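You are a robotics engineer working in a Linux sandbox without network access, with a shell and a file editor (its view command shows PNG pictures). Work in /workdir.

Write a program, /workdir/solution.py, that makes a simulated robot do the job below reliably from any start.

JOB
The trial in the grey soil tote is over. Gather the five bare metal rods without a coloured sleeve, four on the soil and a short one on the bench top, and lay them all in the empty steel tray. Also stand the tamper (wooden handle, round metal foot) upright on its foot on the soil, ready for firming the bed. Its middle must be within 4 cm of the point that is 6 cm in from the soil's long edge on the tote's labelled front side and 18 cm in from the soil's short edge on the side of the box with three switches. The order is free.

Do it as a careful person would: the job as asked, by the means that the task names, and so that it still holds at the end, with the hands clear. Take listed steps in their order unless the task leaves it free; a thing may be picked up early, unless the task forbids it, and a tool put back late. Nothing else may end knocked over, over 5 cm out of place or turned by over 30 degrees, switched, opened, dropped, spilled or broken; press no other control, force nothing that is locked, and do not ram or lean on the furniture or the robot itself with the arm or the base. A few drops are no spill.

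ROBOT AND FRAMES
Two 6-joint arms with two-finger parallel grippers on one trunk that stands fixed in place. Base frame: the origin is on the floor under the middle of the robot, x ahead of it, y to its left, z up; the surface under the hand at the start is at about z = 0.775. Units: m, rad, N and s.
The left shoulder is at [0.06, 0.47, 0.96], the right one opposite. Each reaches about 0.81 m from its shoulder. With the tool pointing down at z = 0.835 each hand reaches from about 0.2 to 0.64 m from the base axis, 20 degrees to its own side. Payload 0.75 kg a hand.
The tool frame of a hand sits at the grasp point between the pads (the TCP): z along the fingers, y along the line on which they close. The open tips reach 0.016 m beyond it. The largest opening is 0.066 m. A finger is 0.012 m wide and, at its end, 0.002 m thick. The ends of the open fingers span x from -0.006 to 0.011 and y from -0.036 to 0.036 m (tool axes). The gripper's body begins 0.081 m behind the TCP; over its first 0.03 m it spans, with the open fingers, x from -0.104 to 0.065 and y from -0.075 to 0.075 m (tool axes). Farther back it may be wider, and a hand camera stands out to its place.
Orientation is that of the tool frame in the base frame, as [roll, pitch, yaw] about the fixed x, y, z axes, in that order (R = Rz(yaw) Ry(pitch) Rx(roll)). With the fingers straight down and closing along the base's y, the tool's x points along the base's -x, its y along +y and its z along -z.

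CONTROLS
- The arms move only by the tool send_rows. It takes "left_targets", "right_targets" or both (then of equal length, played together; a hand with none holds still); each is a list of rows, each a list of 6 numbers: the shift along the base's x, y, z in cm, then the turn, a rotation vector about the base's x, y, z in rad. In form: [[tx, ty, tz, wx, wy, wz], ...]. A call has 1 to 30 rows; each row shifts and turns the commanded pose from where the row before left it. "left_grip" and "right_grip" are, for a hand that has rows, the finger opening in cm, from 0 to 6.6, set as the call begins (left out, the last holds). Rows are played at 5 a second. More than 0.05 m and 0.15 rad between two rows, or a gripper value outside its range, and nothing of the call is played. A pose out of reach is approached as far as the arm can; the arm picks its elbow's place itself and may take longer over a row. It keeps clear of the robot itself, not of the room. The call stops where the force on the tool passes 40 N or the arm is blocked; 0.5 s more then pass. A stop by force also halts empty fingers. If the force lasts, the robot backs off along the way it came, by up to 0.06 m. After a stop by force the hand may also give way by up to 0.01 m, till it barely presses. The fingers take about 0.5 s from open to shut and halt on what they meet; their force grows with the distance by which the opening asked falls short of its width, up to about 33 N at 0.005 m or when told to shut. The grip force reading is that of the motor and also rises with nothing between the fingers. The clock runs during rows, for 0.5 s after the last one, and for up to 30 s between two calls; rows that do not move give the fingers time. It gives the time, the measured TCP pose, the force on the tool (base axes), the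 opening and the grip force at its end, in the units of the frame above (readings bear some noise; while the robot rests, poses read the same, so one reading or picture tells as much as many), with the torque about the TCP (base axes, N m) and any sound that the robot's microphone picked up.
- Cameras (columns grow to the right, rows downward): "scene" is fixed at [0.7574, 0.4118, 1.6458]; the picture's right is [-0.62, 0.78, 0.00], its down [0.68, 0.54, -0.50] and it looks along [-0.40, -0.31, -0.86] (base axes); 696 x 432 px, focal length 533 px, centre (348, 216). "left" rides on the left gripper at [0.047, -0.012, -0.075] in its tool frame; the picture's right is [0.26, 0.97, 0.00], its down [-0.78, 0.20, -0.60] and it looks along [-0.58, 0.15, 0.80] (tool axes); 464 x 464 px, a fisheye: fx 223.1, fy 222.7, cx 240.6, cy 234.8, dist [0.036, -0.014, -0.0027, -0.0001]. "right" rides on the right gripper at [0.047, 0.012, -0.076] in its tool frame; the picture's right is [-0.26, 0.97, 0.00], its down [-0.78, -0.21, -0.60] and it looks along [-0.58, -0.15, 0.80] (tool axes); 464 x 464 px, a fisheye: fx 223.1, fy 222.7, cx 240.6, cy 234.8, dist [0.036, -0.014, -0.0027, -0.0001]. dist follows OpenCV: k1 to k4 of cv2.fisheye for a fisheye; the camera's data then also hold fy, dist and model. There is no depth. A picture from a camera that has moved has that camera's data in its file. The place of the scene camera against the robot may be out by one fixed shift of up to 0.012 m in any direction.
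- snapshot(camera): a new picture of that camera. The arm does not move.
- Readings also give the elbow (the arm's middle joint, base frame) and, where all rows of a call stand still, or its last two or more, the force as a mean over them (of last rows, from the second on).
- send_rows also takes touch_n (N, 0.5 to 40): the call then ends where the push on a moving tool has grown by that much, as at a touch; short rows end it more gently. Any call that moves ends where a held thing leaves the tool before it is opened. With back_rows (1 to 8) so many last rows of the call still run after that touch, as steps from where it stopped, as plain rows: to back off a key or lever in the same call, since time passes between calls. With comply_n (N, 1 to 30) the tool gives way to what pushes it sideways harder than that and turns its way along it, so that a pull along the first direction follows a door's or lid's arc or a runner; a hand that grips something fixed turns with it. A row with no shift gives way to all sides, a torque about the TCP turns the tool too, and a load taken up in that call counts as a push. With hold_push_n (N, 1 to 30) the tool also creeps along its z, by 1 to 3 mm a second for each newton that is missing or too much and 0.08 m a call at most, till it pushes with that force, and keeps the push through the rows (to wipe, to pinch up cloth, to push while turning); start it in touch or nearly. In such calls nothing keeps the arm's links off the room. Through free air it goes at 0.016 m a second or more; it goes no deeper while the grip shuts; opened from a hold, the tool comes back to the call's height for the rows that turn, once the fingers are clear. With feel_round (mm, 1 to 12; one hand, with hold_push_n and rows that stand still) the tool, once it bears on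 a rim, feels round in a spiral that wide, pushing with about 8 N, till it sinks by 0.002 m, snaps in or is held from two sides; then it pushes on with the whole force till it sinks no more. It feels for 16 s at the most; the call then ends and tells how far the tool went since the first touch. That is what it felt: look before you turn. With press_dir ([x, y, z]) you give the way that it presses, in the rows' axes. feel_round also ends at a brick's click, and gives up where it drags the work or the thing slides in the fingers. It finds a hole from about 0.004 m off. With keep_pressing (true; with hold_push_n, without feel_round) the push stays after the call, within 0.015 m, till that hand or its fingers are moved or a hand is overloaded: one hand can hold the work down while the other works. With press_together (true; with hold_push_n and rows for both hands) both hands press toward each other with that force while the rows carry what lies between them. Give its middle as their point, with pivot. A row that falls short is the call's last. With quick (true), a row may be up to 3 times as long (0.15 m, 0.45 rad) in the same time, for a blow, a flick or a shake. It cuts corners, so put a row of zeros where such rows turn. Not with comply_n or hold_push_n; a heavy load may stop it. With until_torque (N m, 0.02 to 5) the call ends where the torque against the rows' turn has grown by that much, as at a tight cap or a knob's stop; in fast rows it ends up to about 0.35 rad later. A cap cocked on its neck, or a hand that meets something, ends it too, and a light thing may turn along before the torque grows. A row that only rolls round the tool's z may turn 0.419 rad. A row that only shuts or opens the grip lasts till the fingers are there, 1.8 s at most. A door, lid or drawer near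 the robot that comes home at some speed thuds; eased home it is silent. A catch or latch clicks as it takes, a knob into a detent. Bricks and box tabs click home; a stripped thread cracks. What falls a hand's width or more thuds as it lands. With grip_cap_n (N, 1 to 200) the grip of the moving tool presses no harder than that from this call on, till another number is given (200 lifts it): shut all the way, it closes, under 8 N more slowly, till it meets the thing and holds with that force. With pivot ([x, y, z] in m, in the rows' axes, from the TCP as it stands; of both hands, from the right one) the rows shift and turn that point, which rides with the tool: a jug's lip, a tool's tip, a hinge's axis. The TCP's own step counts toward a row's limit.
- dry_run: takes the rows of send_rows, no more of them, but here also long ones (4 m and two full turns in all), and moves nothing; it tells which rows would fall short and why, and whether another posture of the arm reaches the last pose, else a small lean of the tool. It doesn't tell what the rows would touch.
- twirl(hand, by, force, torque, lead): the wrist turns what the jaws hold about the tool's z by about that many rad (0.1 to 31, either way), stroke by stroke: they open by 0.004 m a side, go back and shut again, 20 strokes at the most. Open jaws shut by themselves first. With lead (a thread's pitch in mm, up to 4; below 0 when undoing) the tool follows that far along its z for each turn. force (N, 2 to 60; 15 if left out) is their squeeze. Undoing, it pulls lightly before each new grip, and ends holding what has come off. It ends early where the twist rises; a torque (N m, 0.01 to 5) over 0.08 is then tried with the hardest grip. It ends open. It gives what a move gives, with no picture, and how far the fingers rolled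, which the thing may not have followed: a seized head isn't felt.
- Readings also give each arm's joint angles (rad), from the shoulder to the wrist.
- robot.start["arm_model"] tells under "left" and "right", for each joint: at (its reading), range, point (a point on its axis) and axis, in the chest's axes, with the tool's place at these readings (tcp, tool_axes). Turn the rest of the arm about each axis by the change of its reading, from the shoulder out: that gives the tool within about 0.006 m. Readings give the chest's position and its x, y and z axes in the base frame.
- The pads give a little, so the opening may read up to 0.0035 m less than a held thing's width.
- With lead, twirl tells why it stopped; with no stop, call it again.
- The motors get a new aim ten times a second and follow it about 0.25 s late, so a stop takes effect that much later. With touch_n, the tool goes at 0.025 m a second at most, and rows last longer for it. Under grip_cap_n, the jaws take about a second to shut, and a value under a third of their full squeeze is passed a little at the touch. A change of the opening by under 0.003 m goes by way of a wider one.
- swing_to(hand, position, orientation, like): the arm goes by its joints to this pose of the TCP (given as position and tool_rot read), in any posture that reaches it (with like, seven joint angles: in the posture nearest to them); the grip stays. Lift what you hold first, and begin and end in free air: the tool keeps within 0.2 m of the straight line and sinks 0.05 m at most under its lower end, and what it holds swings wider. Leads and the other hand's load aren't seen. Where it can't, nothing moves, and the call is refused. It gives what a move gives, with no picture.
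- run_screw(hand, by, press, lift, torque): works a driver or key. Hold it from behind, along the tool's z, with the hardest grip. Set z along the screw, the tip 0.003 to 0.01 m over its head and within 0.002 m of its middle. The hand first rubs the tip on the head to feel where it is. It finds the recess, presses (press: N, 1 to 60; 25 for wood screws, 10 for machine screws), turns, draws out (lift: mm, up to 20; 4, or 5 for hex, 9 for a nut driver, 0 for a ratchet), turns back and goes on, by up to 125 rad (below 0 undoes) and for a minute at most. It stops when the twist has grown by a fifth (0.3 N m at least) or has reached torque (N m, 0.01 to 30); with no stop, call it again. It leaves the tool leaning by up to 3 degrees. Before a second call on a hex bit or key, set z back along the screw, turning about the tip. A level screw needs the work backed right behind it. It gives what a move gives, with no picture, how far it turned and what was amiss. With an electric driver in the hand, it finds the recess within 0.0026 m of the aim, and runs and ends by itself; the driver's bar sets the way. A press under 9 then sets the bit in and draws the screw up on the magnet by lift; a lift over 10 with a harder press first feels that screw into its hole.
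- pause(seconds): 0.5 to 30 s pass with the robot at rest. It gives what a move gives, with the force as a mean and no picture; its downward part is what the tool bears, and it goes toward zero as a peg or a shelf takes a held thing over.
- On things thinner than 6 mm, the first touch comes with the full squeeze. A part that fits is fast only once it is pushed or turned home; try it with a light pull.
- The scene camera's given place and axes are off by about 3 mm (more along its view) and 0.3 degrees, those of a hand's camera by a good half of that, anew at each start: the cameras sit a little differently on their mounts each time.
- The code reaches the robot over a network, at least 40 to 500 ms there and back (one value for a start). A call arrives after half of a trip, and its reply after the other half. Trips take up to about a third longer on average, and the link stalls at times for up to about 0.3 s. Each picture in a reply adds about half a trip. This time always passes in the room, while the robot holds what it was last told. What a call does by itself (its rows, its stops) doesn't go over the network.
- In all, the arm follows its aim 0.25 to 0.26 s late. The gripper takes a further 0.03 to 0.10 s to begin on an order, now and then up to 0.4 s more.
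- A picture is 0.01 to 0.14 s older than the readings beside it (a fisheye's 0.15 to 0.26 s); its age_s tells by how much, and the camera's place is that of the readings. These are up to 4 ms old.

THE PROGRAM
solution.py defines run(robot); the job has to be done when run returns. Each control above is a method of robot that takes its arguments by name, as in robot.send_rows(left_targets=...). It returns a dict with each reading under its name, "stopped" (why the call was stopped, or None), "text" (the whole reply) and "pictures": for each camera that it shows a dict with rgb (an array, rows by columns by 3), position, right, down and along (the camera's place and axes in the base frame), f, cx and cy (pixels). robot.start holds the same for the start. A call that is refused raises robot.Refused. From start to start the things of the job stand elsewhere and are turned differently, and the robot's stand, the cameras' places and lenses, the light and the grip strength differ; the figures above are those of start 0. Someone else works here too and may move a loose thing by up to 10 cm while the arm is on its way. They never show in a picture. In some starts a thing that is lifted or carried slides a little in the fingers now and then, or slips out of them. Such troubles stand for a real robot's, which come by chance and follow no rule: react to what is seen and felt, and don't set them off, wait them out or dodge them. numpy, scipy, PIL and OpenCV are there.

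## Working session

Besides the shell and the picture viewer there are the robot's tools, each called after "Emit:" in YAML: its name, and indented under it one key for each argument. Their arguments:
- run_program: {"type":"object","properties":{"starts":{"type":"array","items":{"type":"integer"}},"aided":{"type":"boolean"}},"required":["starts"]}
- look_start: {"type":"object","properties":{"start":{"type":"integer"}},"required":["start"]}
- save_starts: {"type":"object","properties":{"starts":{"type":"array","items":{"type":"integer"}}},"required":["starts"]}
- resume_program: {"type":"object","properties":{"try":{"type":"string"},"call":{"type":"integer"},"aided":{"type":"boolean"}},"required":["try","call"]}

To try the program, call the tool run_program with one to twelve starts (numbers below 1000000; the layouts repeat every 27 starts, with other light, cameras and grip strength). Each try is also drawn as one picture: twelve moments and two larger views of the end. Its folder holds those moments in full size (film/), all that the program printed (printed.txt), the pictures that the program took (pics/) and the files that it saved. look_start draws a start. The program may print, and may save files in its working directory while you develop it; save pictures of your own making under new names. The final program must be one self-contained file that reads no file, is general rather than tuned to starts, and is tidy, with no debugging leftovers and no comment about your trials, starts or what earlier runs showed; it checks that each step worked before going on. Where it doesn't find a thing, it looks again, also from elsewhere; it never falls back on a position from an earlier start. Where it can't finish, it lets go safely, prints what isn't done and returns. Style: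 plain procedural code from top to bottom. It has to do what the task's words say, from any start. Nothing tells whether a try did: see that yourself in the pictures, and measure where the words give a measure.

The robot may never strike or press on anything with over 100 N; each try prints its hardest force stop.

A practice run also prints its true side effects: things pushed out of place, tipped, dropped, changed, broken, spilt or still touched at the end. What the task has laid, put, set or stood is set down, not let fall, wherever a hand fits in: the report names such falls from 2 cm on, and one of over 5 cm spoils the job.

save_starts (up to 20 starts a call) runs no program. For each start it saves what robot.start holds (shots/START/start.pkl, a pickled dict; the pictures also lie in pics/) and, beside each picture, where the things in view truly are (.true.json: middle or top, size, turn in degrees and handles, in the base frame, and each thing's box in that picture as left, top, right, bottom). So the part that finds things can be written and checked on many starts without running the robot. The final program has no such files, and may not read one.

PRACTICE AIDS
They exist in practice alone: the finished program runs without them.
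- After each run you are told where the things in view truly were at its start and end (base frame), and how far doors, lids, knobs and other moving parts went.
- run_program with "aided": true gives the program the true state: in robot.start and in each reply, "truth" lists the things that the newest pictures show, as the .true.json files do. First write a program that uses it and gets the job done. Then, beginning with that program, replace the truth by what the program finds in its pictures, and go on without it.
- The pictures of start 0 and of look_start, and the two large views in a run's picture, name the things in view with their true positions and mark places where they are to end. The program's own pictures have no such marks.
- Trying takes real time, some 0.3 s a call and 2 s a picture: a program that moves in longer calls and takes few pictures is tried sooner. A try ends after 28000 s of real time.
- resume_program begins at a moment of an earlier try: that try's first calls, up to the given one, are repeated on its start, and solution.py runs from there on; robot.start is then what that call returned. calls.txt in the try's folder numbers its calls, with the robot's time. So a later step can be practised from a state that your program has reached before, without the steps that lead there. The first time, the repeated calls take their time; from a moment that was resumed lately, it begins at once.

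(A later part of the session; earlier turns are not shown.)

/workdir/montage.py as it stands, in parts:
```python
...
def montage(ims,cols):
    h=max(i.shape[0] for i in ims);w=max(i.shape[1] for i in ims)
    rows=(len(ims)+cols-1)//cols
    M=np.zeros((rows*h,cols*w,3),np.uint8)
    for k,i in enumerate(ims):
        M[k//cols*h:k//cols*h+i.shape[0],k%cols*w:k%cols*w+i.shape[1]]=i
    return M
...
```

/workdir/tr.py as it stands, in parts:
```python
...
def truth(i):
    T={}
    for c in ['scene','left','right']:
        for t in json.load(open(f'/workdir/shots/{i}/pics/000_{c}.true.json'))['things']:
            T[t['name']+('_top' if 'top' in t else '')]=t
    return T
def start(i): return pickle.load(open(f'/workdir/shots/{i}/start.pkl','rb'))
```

View /workdir/v/a.png

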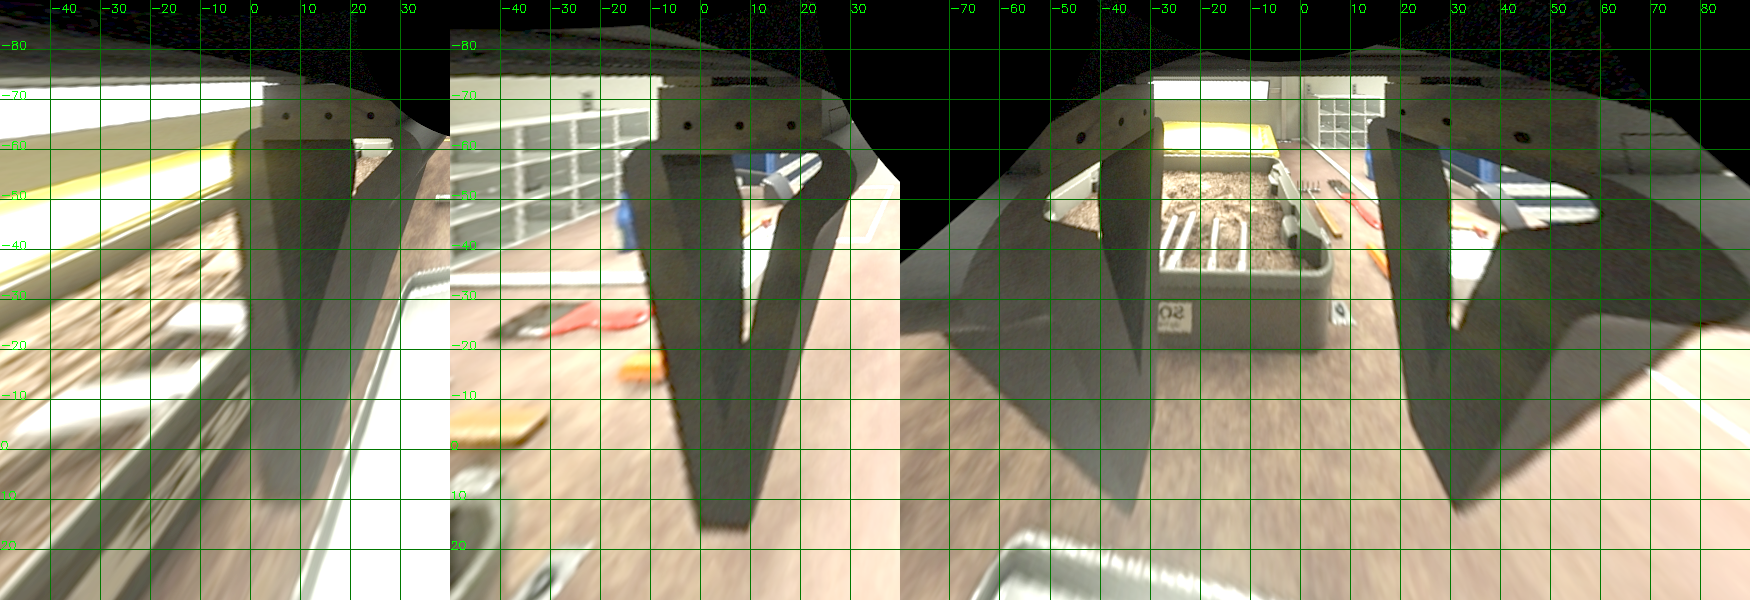

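```bash
cd /workdir && mkdir -p src && cat > src/a_head.py <<'E'
"""Gather the bare rods into the steel tray and stand the tamper on the soil."""
import cv2
import numpy as np
from scipy.optimize import least_squares
from scipy.spatial.transform import Rotation

# Sizes of the things (m).  A rounded rectangle is (half length, half width, corner radius).
BENCH = 0.775
SOIL = BENCH + 0.073
SOIL_GRAIN = SOIL - 0.004            # the height at which the soil's texture shows
RIM = BENCH + 0.120
TOTE_RIM = (0.200, 0.300, 0.045)     # the tote's x runs from its labelled front to its back
TOTE_BASE = (0.193, 0.293, 0.045)
TOTE_MOUTH = (0.191, 0.291, 0.040)
TOTE_BED = (0.189, 0.280, 0.045)
SOIL_EDGES = (0.195, 0.295)
TRAY_FLOOR = BENCH + 0.003
TRAY_TOP = BENCH + 0.025
TRAY_RIM = (0.150, 0.100, 0.020)
TRAY_BASE = (0.146, 0.096, 0.018)
ROD_COUNT = 5
ROD_AXIS = 0.010                     # a lying rod's axis above what it lies on
SHAFT = 0.0085
FOOT_RADIUS, FOOT_HEIGHT = 0.035, 0.012
HANDLE_RADIUS, HANDLE_FROM, TAMPER_HEIGHT = 0.015, 0.055, 0.135
UP = np.array([0.0, 0.0, 1.0])
E
cat > src/b_geom.py <<'E'


# ---------------------------------------------------------------- geometry

def heading(yaw):
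    return np.stack([np.cos(yaw), np.sin(yaw)], -1)


def across(yaw):
    return np.stack([-np.sin(yaw), np.cos(yaw)], -1)


def wrap(angle, period=2 * np.pi):
    return (angle + period / 2) % period - period / 2


def to_local(points, place):
    """Coordinates of points in the frame of a place (x, y, yaw)."""
    offset = points[..., :2] - place[:2]
    return np.stack([offset @ heading(place[2]), offset @ across(place[2])], -1)


def to_world(local, place):
    return place[:2] + local[..., :1] * heading(place[2]) + local[..., 1:2] * across(place[2])


def outside(points, place, shape):
    """Signed distance from points to a rounded rectangle, negative inside it."""
    over = np.abs(to_local(points, place)) - np.array(shape[:2]) + shape[2]
    return np.linalg.norm(np.maximum(over, 0), axis=-1) + np.minimum(over.max(-1), 0) - shape[2]


def outline(shape, per_side):
    """Points and outward normals round a rounded rectangle."""
    core = np.array(shape[:2]) - shape[2]
    corners = core * np.array([[1, -1], [1, 1], [-1, 1], [-1, -1], [1, -1]])
    points, angles = [], []
    for side in range(4):
        count = per_side[side % 2]
        share = (np.arange(count)[:, None] + 0.5) / max(count, 1)
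        points += list(corners[side] + share * (corners[side + 1] - corners[side])) + [corners[side + 1]] * 4
        angles += [side * np.pi / 2] * count + list((side + np.arange(0.125, 1, 0.25)) * np.pi / 2)
    normals = heading(np.array(angles))
    return np.array(points) + shape[2] * normals, normals


def best_place(score, start, spans, steps, rounds):
    """Grid search for the highest score, narrowed round by round.  Gives the place and its score."""
    best, spans, steps = np.array(start, float), np.array(spans, float), np.array(steps, float)
    for _ in range(rounds):
        axes = [mid + step * np.arange(-round(span / step), round(span / step) + 1)
                for mid, span, step in zip(best, spans, steps)]
        places = np.stack(np.meshgrid(*axes, indexing='ij'), -1).reshape(-1, len(best))
        scores = np.concatenate([score(places[k:k + 4000]) for k in range(0, len(places), 4000)])
        best = places[np.argmax(scores)]
        spans, steps = np.minimum(spans, 1.5 * steps), steps / 2
    return best, scores.max()


# ---------------------------------------------------------------- pictures

def project(picture, points):
    """Pixels at which a picture shows these points."""
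    local = (points - picture['position']) @ picture['axes'].T
    radius = np.hypot(local[..., 0], local[..., 1]) + 1e-9
    if picture.get('model') == 'fisheye':
        angle = np.arctan2(radius, local[..., 2])
        scale = angle * np.polyval(np.r_[picture['dist'][::-1], 1], angle ** 2) / radius
    else:
        scale = 1 / np.maximum(local[..., 2], 1e-3)
    focal = np.array([picture['f'], picture.get('fy', picture['f'])])
    return (np.array([picture['cx'], picture['cy']]) + focal * local[..., :2] * scale[..., None]).astype(np.float32)


def sample(image, pixels):
    flat = pixels.reshape(-1, 2).astype(np.float32)
    padded = np.pad(flat, ((0, -len(flat) % 1000), (0, 0))).reshape(-1, 1000, 2)
    values = cv2.remap(image, padded, None, cv2.INTER_LINEAR)
    return values.reshape((-1,) + image.shape[2:])[:len(flat)].reshape(pixels.shape[:-1] + image.shape[2:])


def colour_cast(picture):
    """The redness that grey things and brown things (bench, soil) have in this camera."""
    rgb = cv2.GaussianBlur(picture['rgb'].astype(np.float32), (0, 0), 0.8)
    lit = rgb[(rgb[..., 1] > 45) & (rgb[..., 1] < 220)]
    red = np.clip((lit[:, 0] - lit[:, 1]) / (lit[:, 0] + lit[:, 1] + 10), -0.12, 0.2)
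    grey, brown = np.percentile(red, [5, 95])
    for _ in range(10):
        split = (grey + brown) / 2
        grey, brown = np.median(red[red < split]), np.median(red[red >= split])
    yellow = (lit[:, 1] - lit[:, 2]) / (lit[:, 1] + lit[:, 2] + 10)
    return grey, brown, np.median(yellow[red >= split])


def prepared(picture, cast):
    """A picture with its axes and its maps: brown, wood, lit (neither black nor off the picture) and log."""
    rgb = cv2.GaussianBlur(picture['rgb'].astype(np.float32), (0, 0), 0.7)
    red = (rgb[..., 0] - rgb[..., 1]) / (rgb[..., 0] + rgb[..., 1] + 10)
    yellow = (rgb[..., 1] - rgb[..., 2]) / (rgb[..., 1] + rgb[..., 2] + 10)
    brown = np.clip((red - cast[0]) / (cast[1] - cast[0]), 0, 1)
    wood = np.clip((yellow - cast[2] - 0.07) / 0.07, 0, 1) * np.clip(2 * brown - 0.6, 0, 1)
    return dict(picture, position=np.array(picture['position'], float),
                axes=np.array([picture['right'], picture['down'], picture['along']], float),
                brown=brown.astype(np.float32), wood=wood.astype(np.float32),
                lit=(rgb.max(-1) > 8).astype(np.float32), log=np.log(picture['rgb'].astype(np.float32) + 12))


def top_view(picture, middle, half, z, step):
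    """The picture as seen straight from above on the level plane at z."""
    xs, ys = [mid + np.arange(-span, span + step / 2, step) for mid, span in zip(middle, half)]
    points = np.stack(np.meshgrid(xs, ys, [z], indexing='ij'), -1)[:, :, 0]
    pixels = project(picture, points)
    view = {name: sample(picture[name], pixels) for name in ('brown', 'wood', 'lit', 'log')}
    view['lit'] = view['lit'] > 0.99
    return dict(view, points=points, origin=points[0, 0, :2], step=step, z=z, eye=picture['position'])


def at(view, image, points):
    return sample(image, ((points[..., :2] - view['origin']) / view['step'])[..., ::-1])


def slide(points, eye, z_from, z_to):
    """Where the lines of sight through points at one height pass another height."""
    return eye[:2] + (points[..., :2] - eye[:2]) * (eye[2] - z_to) / (eye[2] - z_from)


def clear_of_tote(view, tote):
    """For each point of a top view: by how much its line of sight misses the tote's walls."""
    def distance(z, shape):
        return outside(slide(view['points'], view['eye'], view['z'], z), tote, shape)
    if view['z'] > SOIL - 0.02:
        return -np.maximum(distance(RIM, TOTE_MOUTH), distance(SOIL, TOTE_BED))
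    return np.minimum.reduce([distance(z, TOTE_RIM) for z in np.linspace(max(view['z'], BENCH), RIM, 4)])
E
cat > src/c_find.py <<'E'


# ---------------------------------------------------------------- finding things

def silhouette(view, places, rings, per_side, hole=False):
    """Outline in a top view of a body spanned by rings (shape, z), for many places at once."""
    forward, sideways = heading(places[:, 2])[:, None], across(places[:, 2])[:, None]
    edge = None
    for shape, z in rings:
        local, normals = outline(shape, per_side)
        normals = normals[:, :1] * forward + normals[:, 1:] * sideways
        points = slide(places[:, None, :2] + local[:, :1] * forward + local[:, 1:] * sideways,
                       view['eye'], z, view['z'])
        if edge is not None:
            farther = ((points - edge) * normals).sum(-1, keepdims=True) > 0
            points = np.where(farther != hole, points, edge)
        edge = points
    return edge, normals


def rise(view, image, seen, points, normals, width):
    """Mean rise of an image across an outline, counted where both sides of it are seen."""
    signed = np.dstack([image, seen]).astype(np.float32)
    beyond, within = at(view, signed, points + width * normals), at(view, signed, points - width * normals)
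    return ((beyond[..., 0] - within[..., 0]) * np.minimum(beyond[..., 1], within[..., 1]) ** 2).mean(-1)


def blurred(view, image, size):
    return cv2.GaussianBlur(image.astype(np.float32), (0, 0), size / view['step'])


def find_tote(picture):
    """Place (x, y, yaw) of the tote, a grey band between the brown bench and the brown soil."""
    view = top_view(picture, (0.7, 0.1), (0.5, 0.75), RIM, 0.002)
    place, spans, steps = (0.75, 0.1, 0.0), (0.2, 0.36, 0.6), (0.012, 0.018, 0.05)
    for width, rounds in ((0.008, 2), (0.003, 3)):
        brown = blurred(view, view['brown'], width / 2)

        def score(places):
            outer = silhouette(view, places, [(TOTE_RIM, RIM), (TOTE_BASE, BENCH)], (10, 18)[::-1])
            inner = silhouette(view, places, [(TOTE_MOUTH, RIM), (TOTE_BED, SOIL)], (10, 18)[::-1], hole=True)
            return rise(view, brown, view['lit'], *outer, width) - rise(view, brown, view['lit'], *inner, width)

        place, quality = best_place(score, place, spans, steps, rounds)
        spans, steps = (0.012, 0.012, 0.04), (0.003, 0.003, 0.01)
    return place, quality


def find_tray(picture, tote, near=None):
    """Place (x, y, yaw of the long side) of the tray: grey on brown, with a sharp rim."""
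    front = to_world(np.array([-TOTE_RIM[0] - 0.2, 0.0]), tote)
    view = top_view(picture, front if near is None else near[:2], (0.38, 0.7) if near is None else (0.22, 0.22),
                    TRAY_TOP, 0.002 if near is None else 0.001)
    seen = view['lit'] & (clear_of_tote(view, tote) > 0.002)
    light = view['log'].mean(-1)
    line = np.clip(4 * np.abs(blurred(view, light, 0.001) - blurred(view, light, 0.003)), 0, 0.5) * seen
    if near is None:
        place, spans, steps = (*front, 0.0), (0.16, 0.48, np.pi / 2), (0.01, 0.01, 0.08)
    else:
        place, spans, steps = near, (0.024, 0.024, 0.16), (0.004, 0.004, 0.04)
    for width, rounds in ((0.008, 2), (0.003, 4)):
        brown, rim = blurred(view, view['brown'], width / 2), blurred(view, line, width / 2)
        filled = blurred(view, view['brown'] * seen, 0.01)

        def score(places):
            edge, normals = silhouette(view, places, [(TRAY_RIM, TRAY_TOP), (TRAY_BASE, BENCH)], (10, 16))
            top = silhouette(view, places, [(TRAY_RIM, TRAY_TOP)], (10, 16))[0] - 0.002 * normals
            return (rise(view, brown, seen, edge, normals, width) + at(view, rim, top).mean(-1)
                    - 0.5 * at(view, filled, top[:, ::3] - 0.035 * normals[:, ::3]).mean(-1))

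        place, quality = best_place(score, place, spans, steps, rounds)
        spans, steps = (0.012, 0.012, 0.08), (0.003, 0.003, 0.02)
    return place, quality
E
cat > build.sh <<'E'
#!/bin/bash
cd /workdir && cat src/[a-z]_*.py > ${1:-sol.py}
E
chmod +x build.sh; ./build.sh; cat > t_scene.py <<'E'
from sol import *;from tr import *;import time
np.set_printoptions(suppress=True,linewidth=200,precision=1)
E=[]
for i in range(40):
    s=start(i);T=truth(i);p=T['near soil patch_top']['top'];c=s['pictures']['scene']
    t0=time.time();cast=colour_cast(c);c=prepared(c,cast)
    tote,q=find_tote(c);t1=time.time()
    tray,q2=find_tray(c,tote);t=T['steel tray']
    e=np.r_[(tote[:2]-p[:2]-[0.135,-0.115])*1000,np.degrees(tote[2]),(tray[:2]-t['centre'][:2])*1000,wrap(np.degrees(tray[2])-t['yaw'],180)];E.append(e)
    print(i,'cast %.2f %.2f %.2f'%cast,'tote',e[:3],'%.2f'%q,'tray',e[3:],'%.2f'%q2,'%.1f %.1f'%(t1-t0,time.time()-t1))
print(np.median(E,0),np.std(E,0))
E
python3 t_scene.py
```

```text
0 cast 0.01 0.12 0.10 tote [ 1.8 -5.5  0.1] 0.44 tray [-2.5 -3.5 -0.3] 0.92 1.6 3.9
1 cast -0.01 0.11 0.08 tote [ 2.5  3.7 -0.6] 0.51 tray [-8.6  4.1 -0.3] 0.35 1.6 3.9
2 cast -0.01 0.11 0.07 tote [-13.   16.5   0. ] 0.30 tray [-15.1  10.5   0.7] 0.54 1.6 3.9
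3 cast 0.01 0.11 0.09 tote [-10.7   2.2  -0.1] 0.43 tray [-14.1  -0.6  -0.2] 0.47 1.6 3.9
4 cast -0.00 0.10 0.07 tote [-1.2 14.   0. ] 0.38 tray [-7.   8.3  0.7] 0.53 1.7 3.9
5 cast 0.01 0.12 0.11 tote [-2.8  6.5 -0.1] 0.43 tray [-5.1  6.6 -0.4] 0.88 1.7 4.0
6 cast -0.00 0.10 0.08 tote [-3.2 -0.   0.1] 0.49 tray [-5.1 -0.9  0.5] 0.80 1.7 3.9
7 cast 0.01 0.12 0.09 tote [4.7 3.  0. ] 0.31 tray [5.2 0.5 0.2] 0.61 1.6 4.0
8 cast 0.01 0.12 0.10 tote [-2.  -8.5  0.1] 0.40 tray [-4.1 -7.   0.5] 0.84 1.6 3.9
9 cast -0.04 0.07 0.05 tote [-4.3 14.2 -0.3] 0.32 tray [-3.5  9.5 -0.8] 0.52 1.7 4.2
10 cast 0.01 0.11 0.10 tote [4.8 6.5 0. ] 0.40 tray [0.6 5.6 0.3] 0.80 1.7 3.9
11 cast -0.00 0.11 0.09 tote [ -7.3 -23.5  -0.1] 0.35 tray [-7.  -9.   0.1] 0.58 1.7 4.1
12 cast -0.03 0.08 0.08 tote [-10.3  10.3   0.1] 0.37 tray [-15.    3.4   0.6] 0.79 1.7 4.2
13 cast -0.00 0.11 0.08 tote [ -5.  -13.7   0.3] 0.35 tray [-9.9 -4.1  0.4] 0.66 1.7 4.2
14 cast -0.01 0.11 0.10 tote [3.3 7.3 0. ] 0.39 tray [2.8 5.6 0. ] 0.75 1.9 4.2
15 cast 0.01 0.13 0.12 tote [-2.8  0.7 -0.1] 0.39 tray [-3.1 -1.3 -0.6] 0.88 2.5 4.3
16 cast -0.01 0.12 0.12 tote [ 1.  -1.7  0. ] 0.49 tray [-1.9  2.8  0.1] 0.86 1.7 4.1
17 cast -0.00 0.12 0.10 tote [-1.3 -3.7  0. ] 0.77 tray [-3.3 -3.6  0.5] 1.13 1.6 3.7
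18 cast -0.00 0.11 0.10 tote [-2.  -3.2  0.3] 0.59 tray [-7.6 -0.4 -0.4] 0.74 1.7 4.1
19 cast 0.00 0.10 0.07 tote [-5. -6.  0.] 0.50 tray [-8.4 -6.1  0.8] 0.76 1.8 4.0
20 cast -0.01 0.09 0.08 tote [-10.7   1.5   0. ] 0.31 tray [-13.5   0.6   0.9] 0.50 1.6 4.1
21 cast 0.00 0.12 0.07 tote [-3.5 -1.5 -0.4] 0.48 tray [-3.2 -1.6 -0.2] 0.83 1.7 4.1
22 cast 0.01 0.12 0.09 tote [1.7 5.8 0. ] 0.43 tray [1.9 6.3 0.2] 0.78 1.6 3.9
23 cast 0.01 0.12 0.11 tote [ 7.8 -6.  -0.3] 0.46 tray [ 6.3 -8.3  0.2] 0.84 1.7 4.1
24 cast 0.02 0.12 0.11 tote [1.3 0.8 0.3] 0.36 tray [ 0.6  4.1 -0.4] 0.51 1.8 4.2
25 cast -0.03 0.08 0.09 tote [8.5 9.5 0. ] 0.37 tray [5.2 6.1 0.2] 0.85 1.7 4.1
26 cast 0.00 0.10 0.11 tote [ 4.8 -6.2  0.1] 0.65 tray [ 2.  -4.5 -0.2] 0.66 1.8 3.6
27 cast 0.02 0.13 0.11 tote [ 6.3  4.3 -0.1] 0.51 tray [ 4.4  4.  -0.6] 0.99 1.5 3.9
28 cast -0.01 0.09 0.09 tote [-0.5 10.5 -0.1] 0.54 tray [-1.2  9.1 -0.1] 0.76 1.3 3.3
29 cast 0.01 0.13 0.08 tote [ 3.5  8.2 -0.1] 0.52 tray [3.4 8.2 0.1] 0.65 1.3 3.0
30 cast -0.00 0.11 0.09 tote [  9.5 -15.    0.1] 0.67 tray [  6.8 -13.4  -0.4] 0.85 1.3 3.2
31 cast 0.01 0.11 0.10 tote [ 0.3 -5.5  0. ] 0.42 tray [ 0.5 -4.   0.3] 0.64 1.3 3.1
32 cast -0.01 0.10 0.09 tote [ -3.5 -14.5   0.1] 0.45 tray [-7.4 -8.4  0.1] 0.92 1.6 3.9
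33 cast 0.02 0.12 0.10 tote [5.  4.5 0. ] 0.76 tray [4.6 1.3 0.7] 0.75 1.6 3.9
34 cast 0.03 0.13 0.11 tote [ 1.8 14.2  0. ] 0.48 tray [-0.7 12.5 -0.1] 0.98 1.2 3.5
35 cast 0.00 0.10 0.08 tote [  0.3 -10.7  -0.3] 0.37 tray [-2.2 -2.   0.2] 0.82 1.6 4.0
36 cast -0.01 0.10 0.09 tote [ 1. -6.  0.] 0.50 tray [-1.6 -6.1  0.2] 0.90 1.7 4.1
37 cast -0.00 0.11 0.09 tote [  0.3 -46.    0.4] 0.39 tray [ -5.5 -22.6  -0.2] 0.72 1.7 3.4
38 cast 0.00 0.10 0.11 tote [-7.3 10.3  0.4] 0.44 tray [-10.7  -0.5   2.5] 0.51 1.2 3.0
39 cast 0.03 0.13 0.11 tote [3.3 8.  0. ] 0.48 tray [1.5 7.1 0.2] 0.87 1.7 4.1
[ 0.3  1.1  0.  -2.8  0.1  0.1] [ 5.3 11.6  0.2  5.9  7.1  0.6]
```

```bash
cd /workdir && cat > t_shape.py <<'E'
from sol import *;import sol;from tr import *;from montage import montage
ims=[]
for i in [37,11,17,33,2,26]:
    s=start(i);T=truth(i);p=T['near soil patch_top']['top'];c=s['pictures']['scene']
    c=prepared(c,colour_cast(c));tote,q=find_tote(c)
    im=cv2.resize(c['rgb'][...,::-1],None,fx=2,fy=2,interpolation=cv2.INTER_CUBIC)
    for sh,z,col in((TOTE_RIM,RIM,(0,255,0)),(TOTE_MOUTH,RIM,(255,255,0)),(TOTE_BED,SOIL,(255,0,255)),(TOTE_BASE,BENCH,(0,0,255))):
        P=to_world(outline(sh,(40,30))[0],tote);uv=project(c,np.c_[P,np.full(len(P),z)])*2+0.5
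        for u in uv: cv2.circle(im,tuple(np.round(u).astype(int)),1,col,-1)
    u=project(c,np.array([tote[0]-0.05,tote[1],0.88]))*2;x0=int(np.clip(u[0]-450,0,1392-900));y0=int(np.clip(u[1]-320,0,864-640))
    ims.append(im[y0:y0+640,x0:x0+900])
cv2.imwrite('v/a.png',montage(ims[:4],2))
E
python3 t_shape.py
```

```text
(no output)
```

View /workdir/v/a.png

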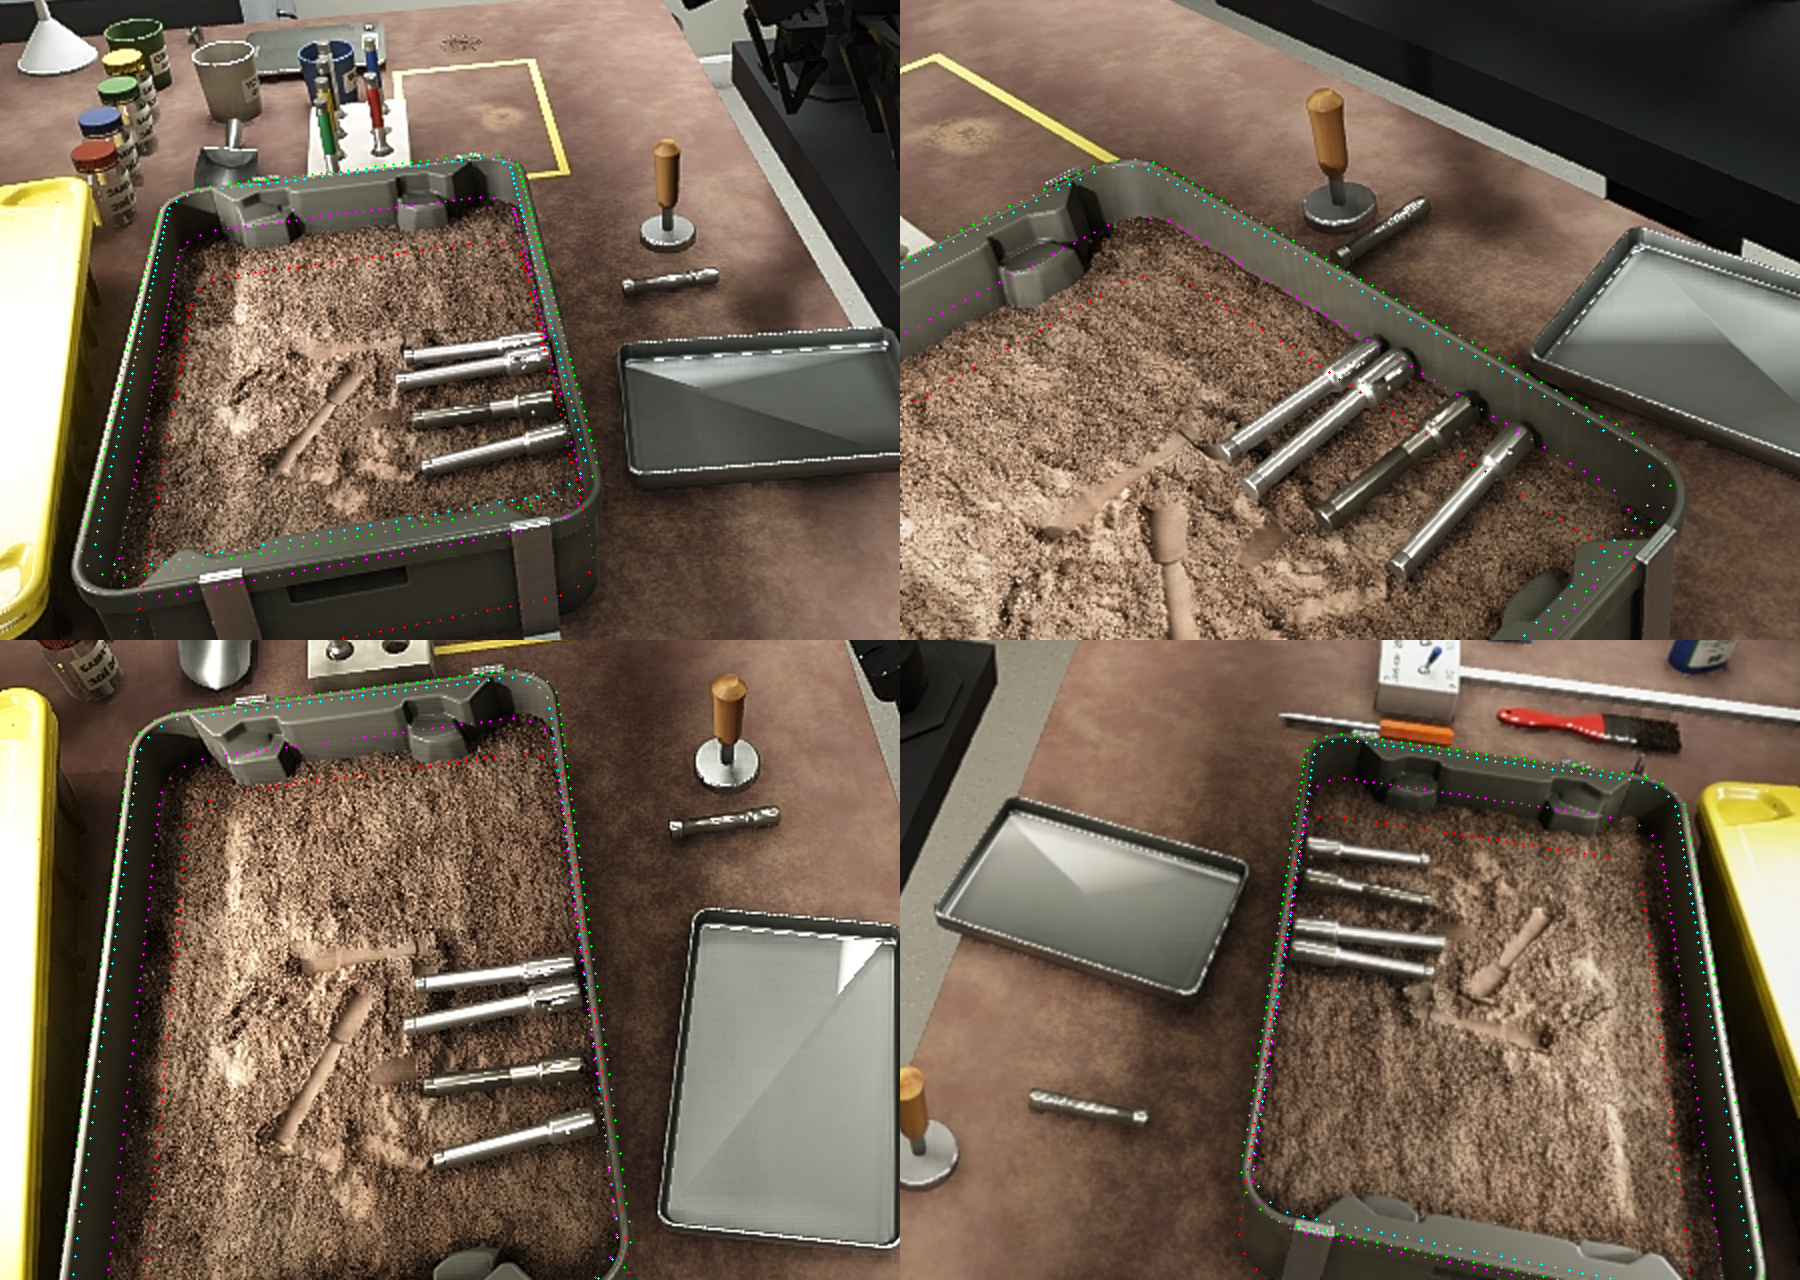

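```bash
cd /workdir && cat > t_shape2.py <<'E'
from sol import *;import sol;from tr import *
V=[]
for i in [0,1,5,6,8,10,14,16,17,18,19,21,22,23,26,27,28,29,30,33,34,36,37]:
    s=start(i);c=s['pictures']['scene']
    c=prepared(c,colour_cast(c));tote,q=find_tote(c)
    view = top_view(c, (0.7, 0.1), (0.5, 0.75), RIM, 0.002);V.append((view,blurred(view,view['brown'],0.0015),tote))
def total(x):
    out=[]
    for view,brown,tote in V:
        def score(places):
            outer = silhouette(view, places, [((x[0],x[1],x[2]), x[10]), ((x[3],x[4],x[2]), BENCH)], (18,10))
            inner = silhouette(view, places, [((x[5],x[6],x[9]), x[10]), ((x[7],x[8],x[9]), SOIL)], (18,10), hole=True)
            return rise(view, brown, view['lit'], *outer, 0.003) - rise(view, brown, view['lit'], *inner, 0.003)
        out.append(best_place(score,tote,(0.004,0.012,0),(0.002,0.003,0.01),2)[1])
    return np.mean(out)
x=np.array([0.2,0.3,0.045,0.193,0.293,0.191,0.277,0.189,0.262,0.04,0.895]);b=total(x)
for st in(0.004,0.004,0.002,0.001):
    for k in range(len(x)):
        for sg in(1,-1):
            while True:
                y=x.copy();y[k]+=sg*st*(3 if k in(2,9) else 1);v=total(y)
                if v>b: x,b=y,v
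                else: break
    print(np.round(x,3),b,flush=True)
E
timeout 550 python3 t_shape2.py
```

```text
[0.2   0.3   0.045 0.193 0.297 0.195 0.269 0.189 0.262 0.076 0.895] 0.54969925
[0.2   0.3   0.045 0.193 0.297 0.195 0.269 0.189 0.262 0.076 0.895] 0.54969925
[0.2   0.3   0.045 0.193 0.295 0.193 0.267 0.191 0.262 0.076 0.897] 0.5689892
[0.2   0.299 0.045 0.193 0.294 0.192 0.268 0.191 0.263 0.076 0.898] 0.57064825
```

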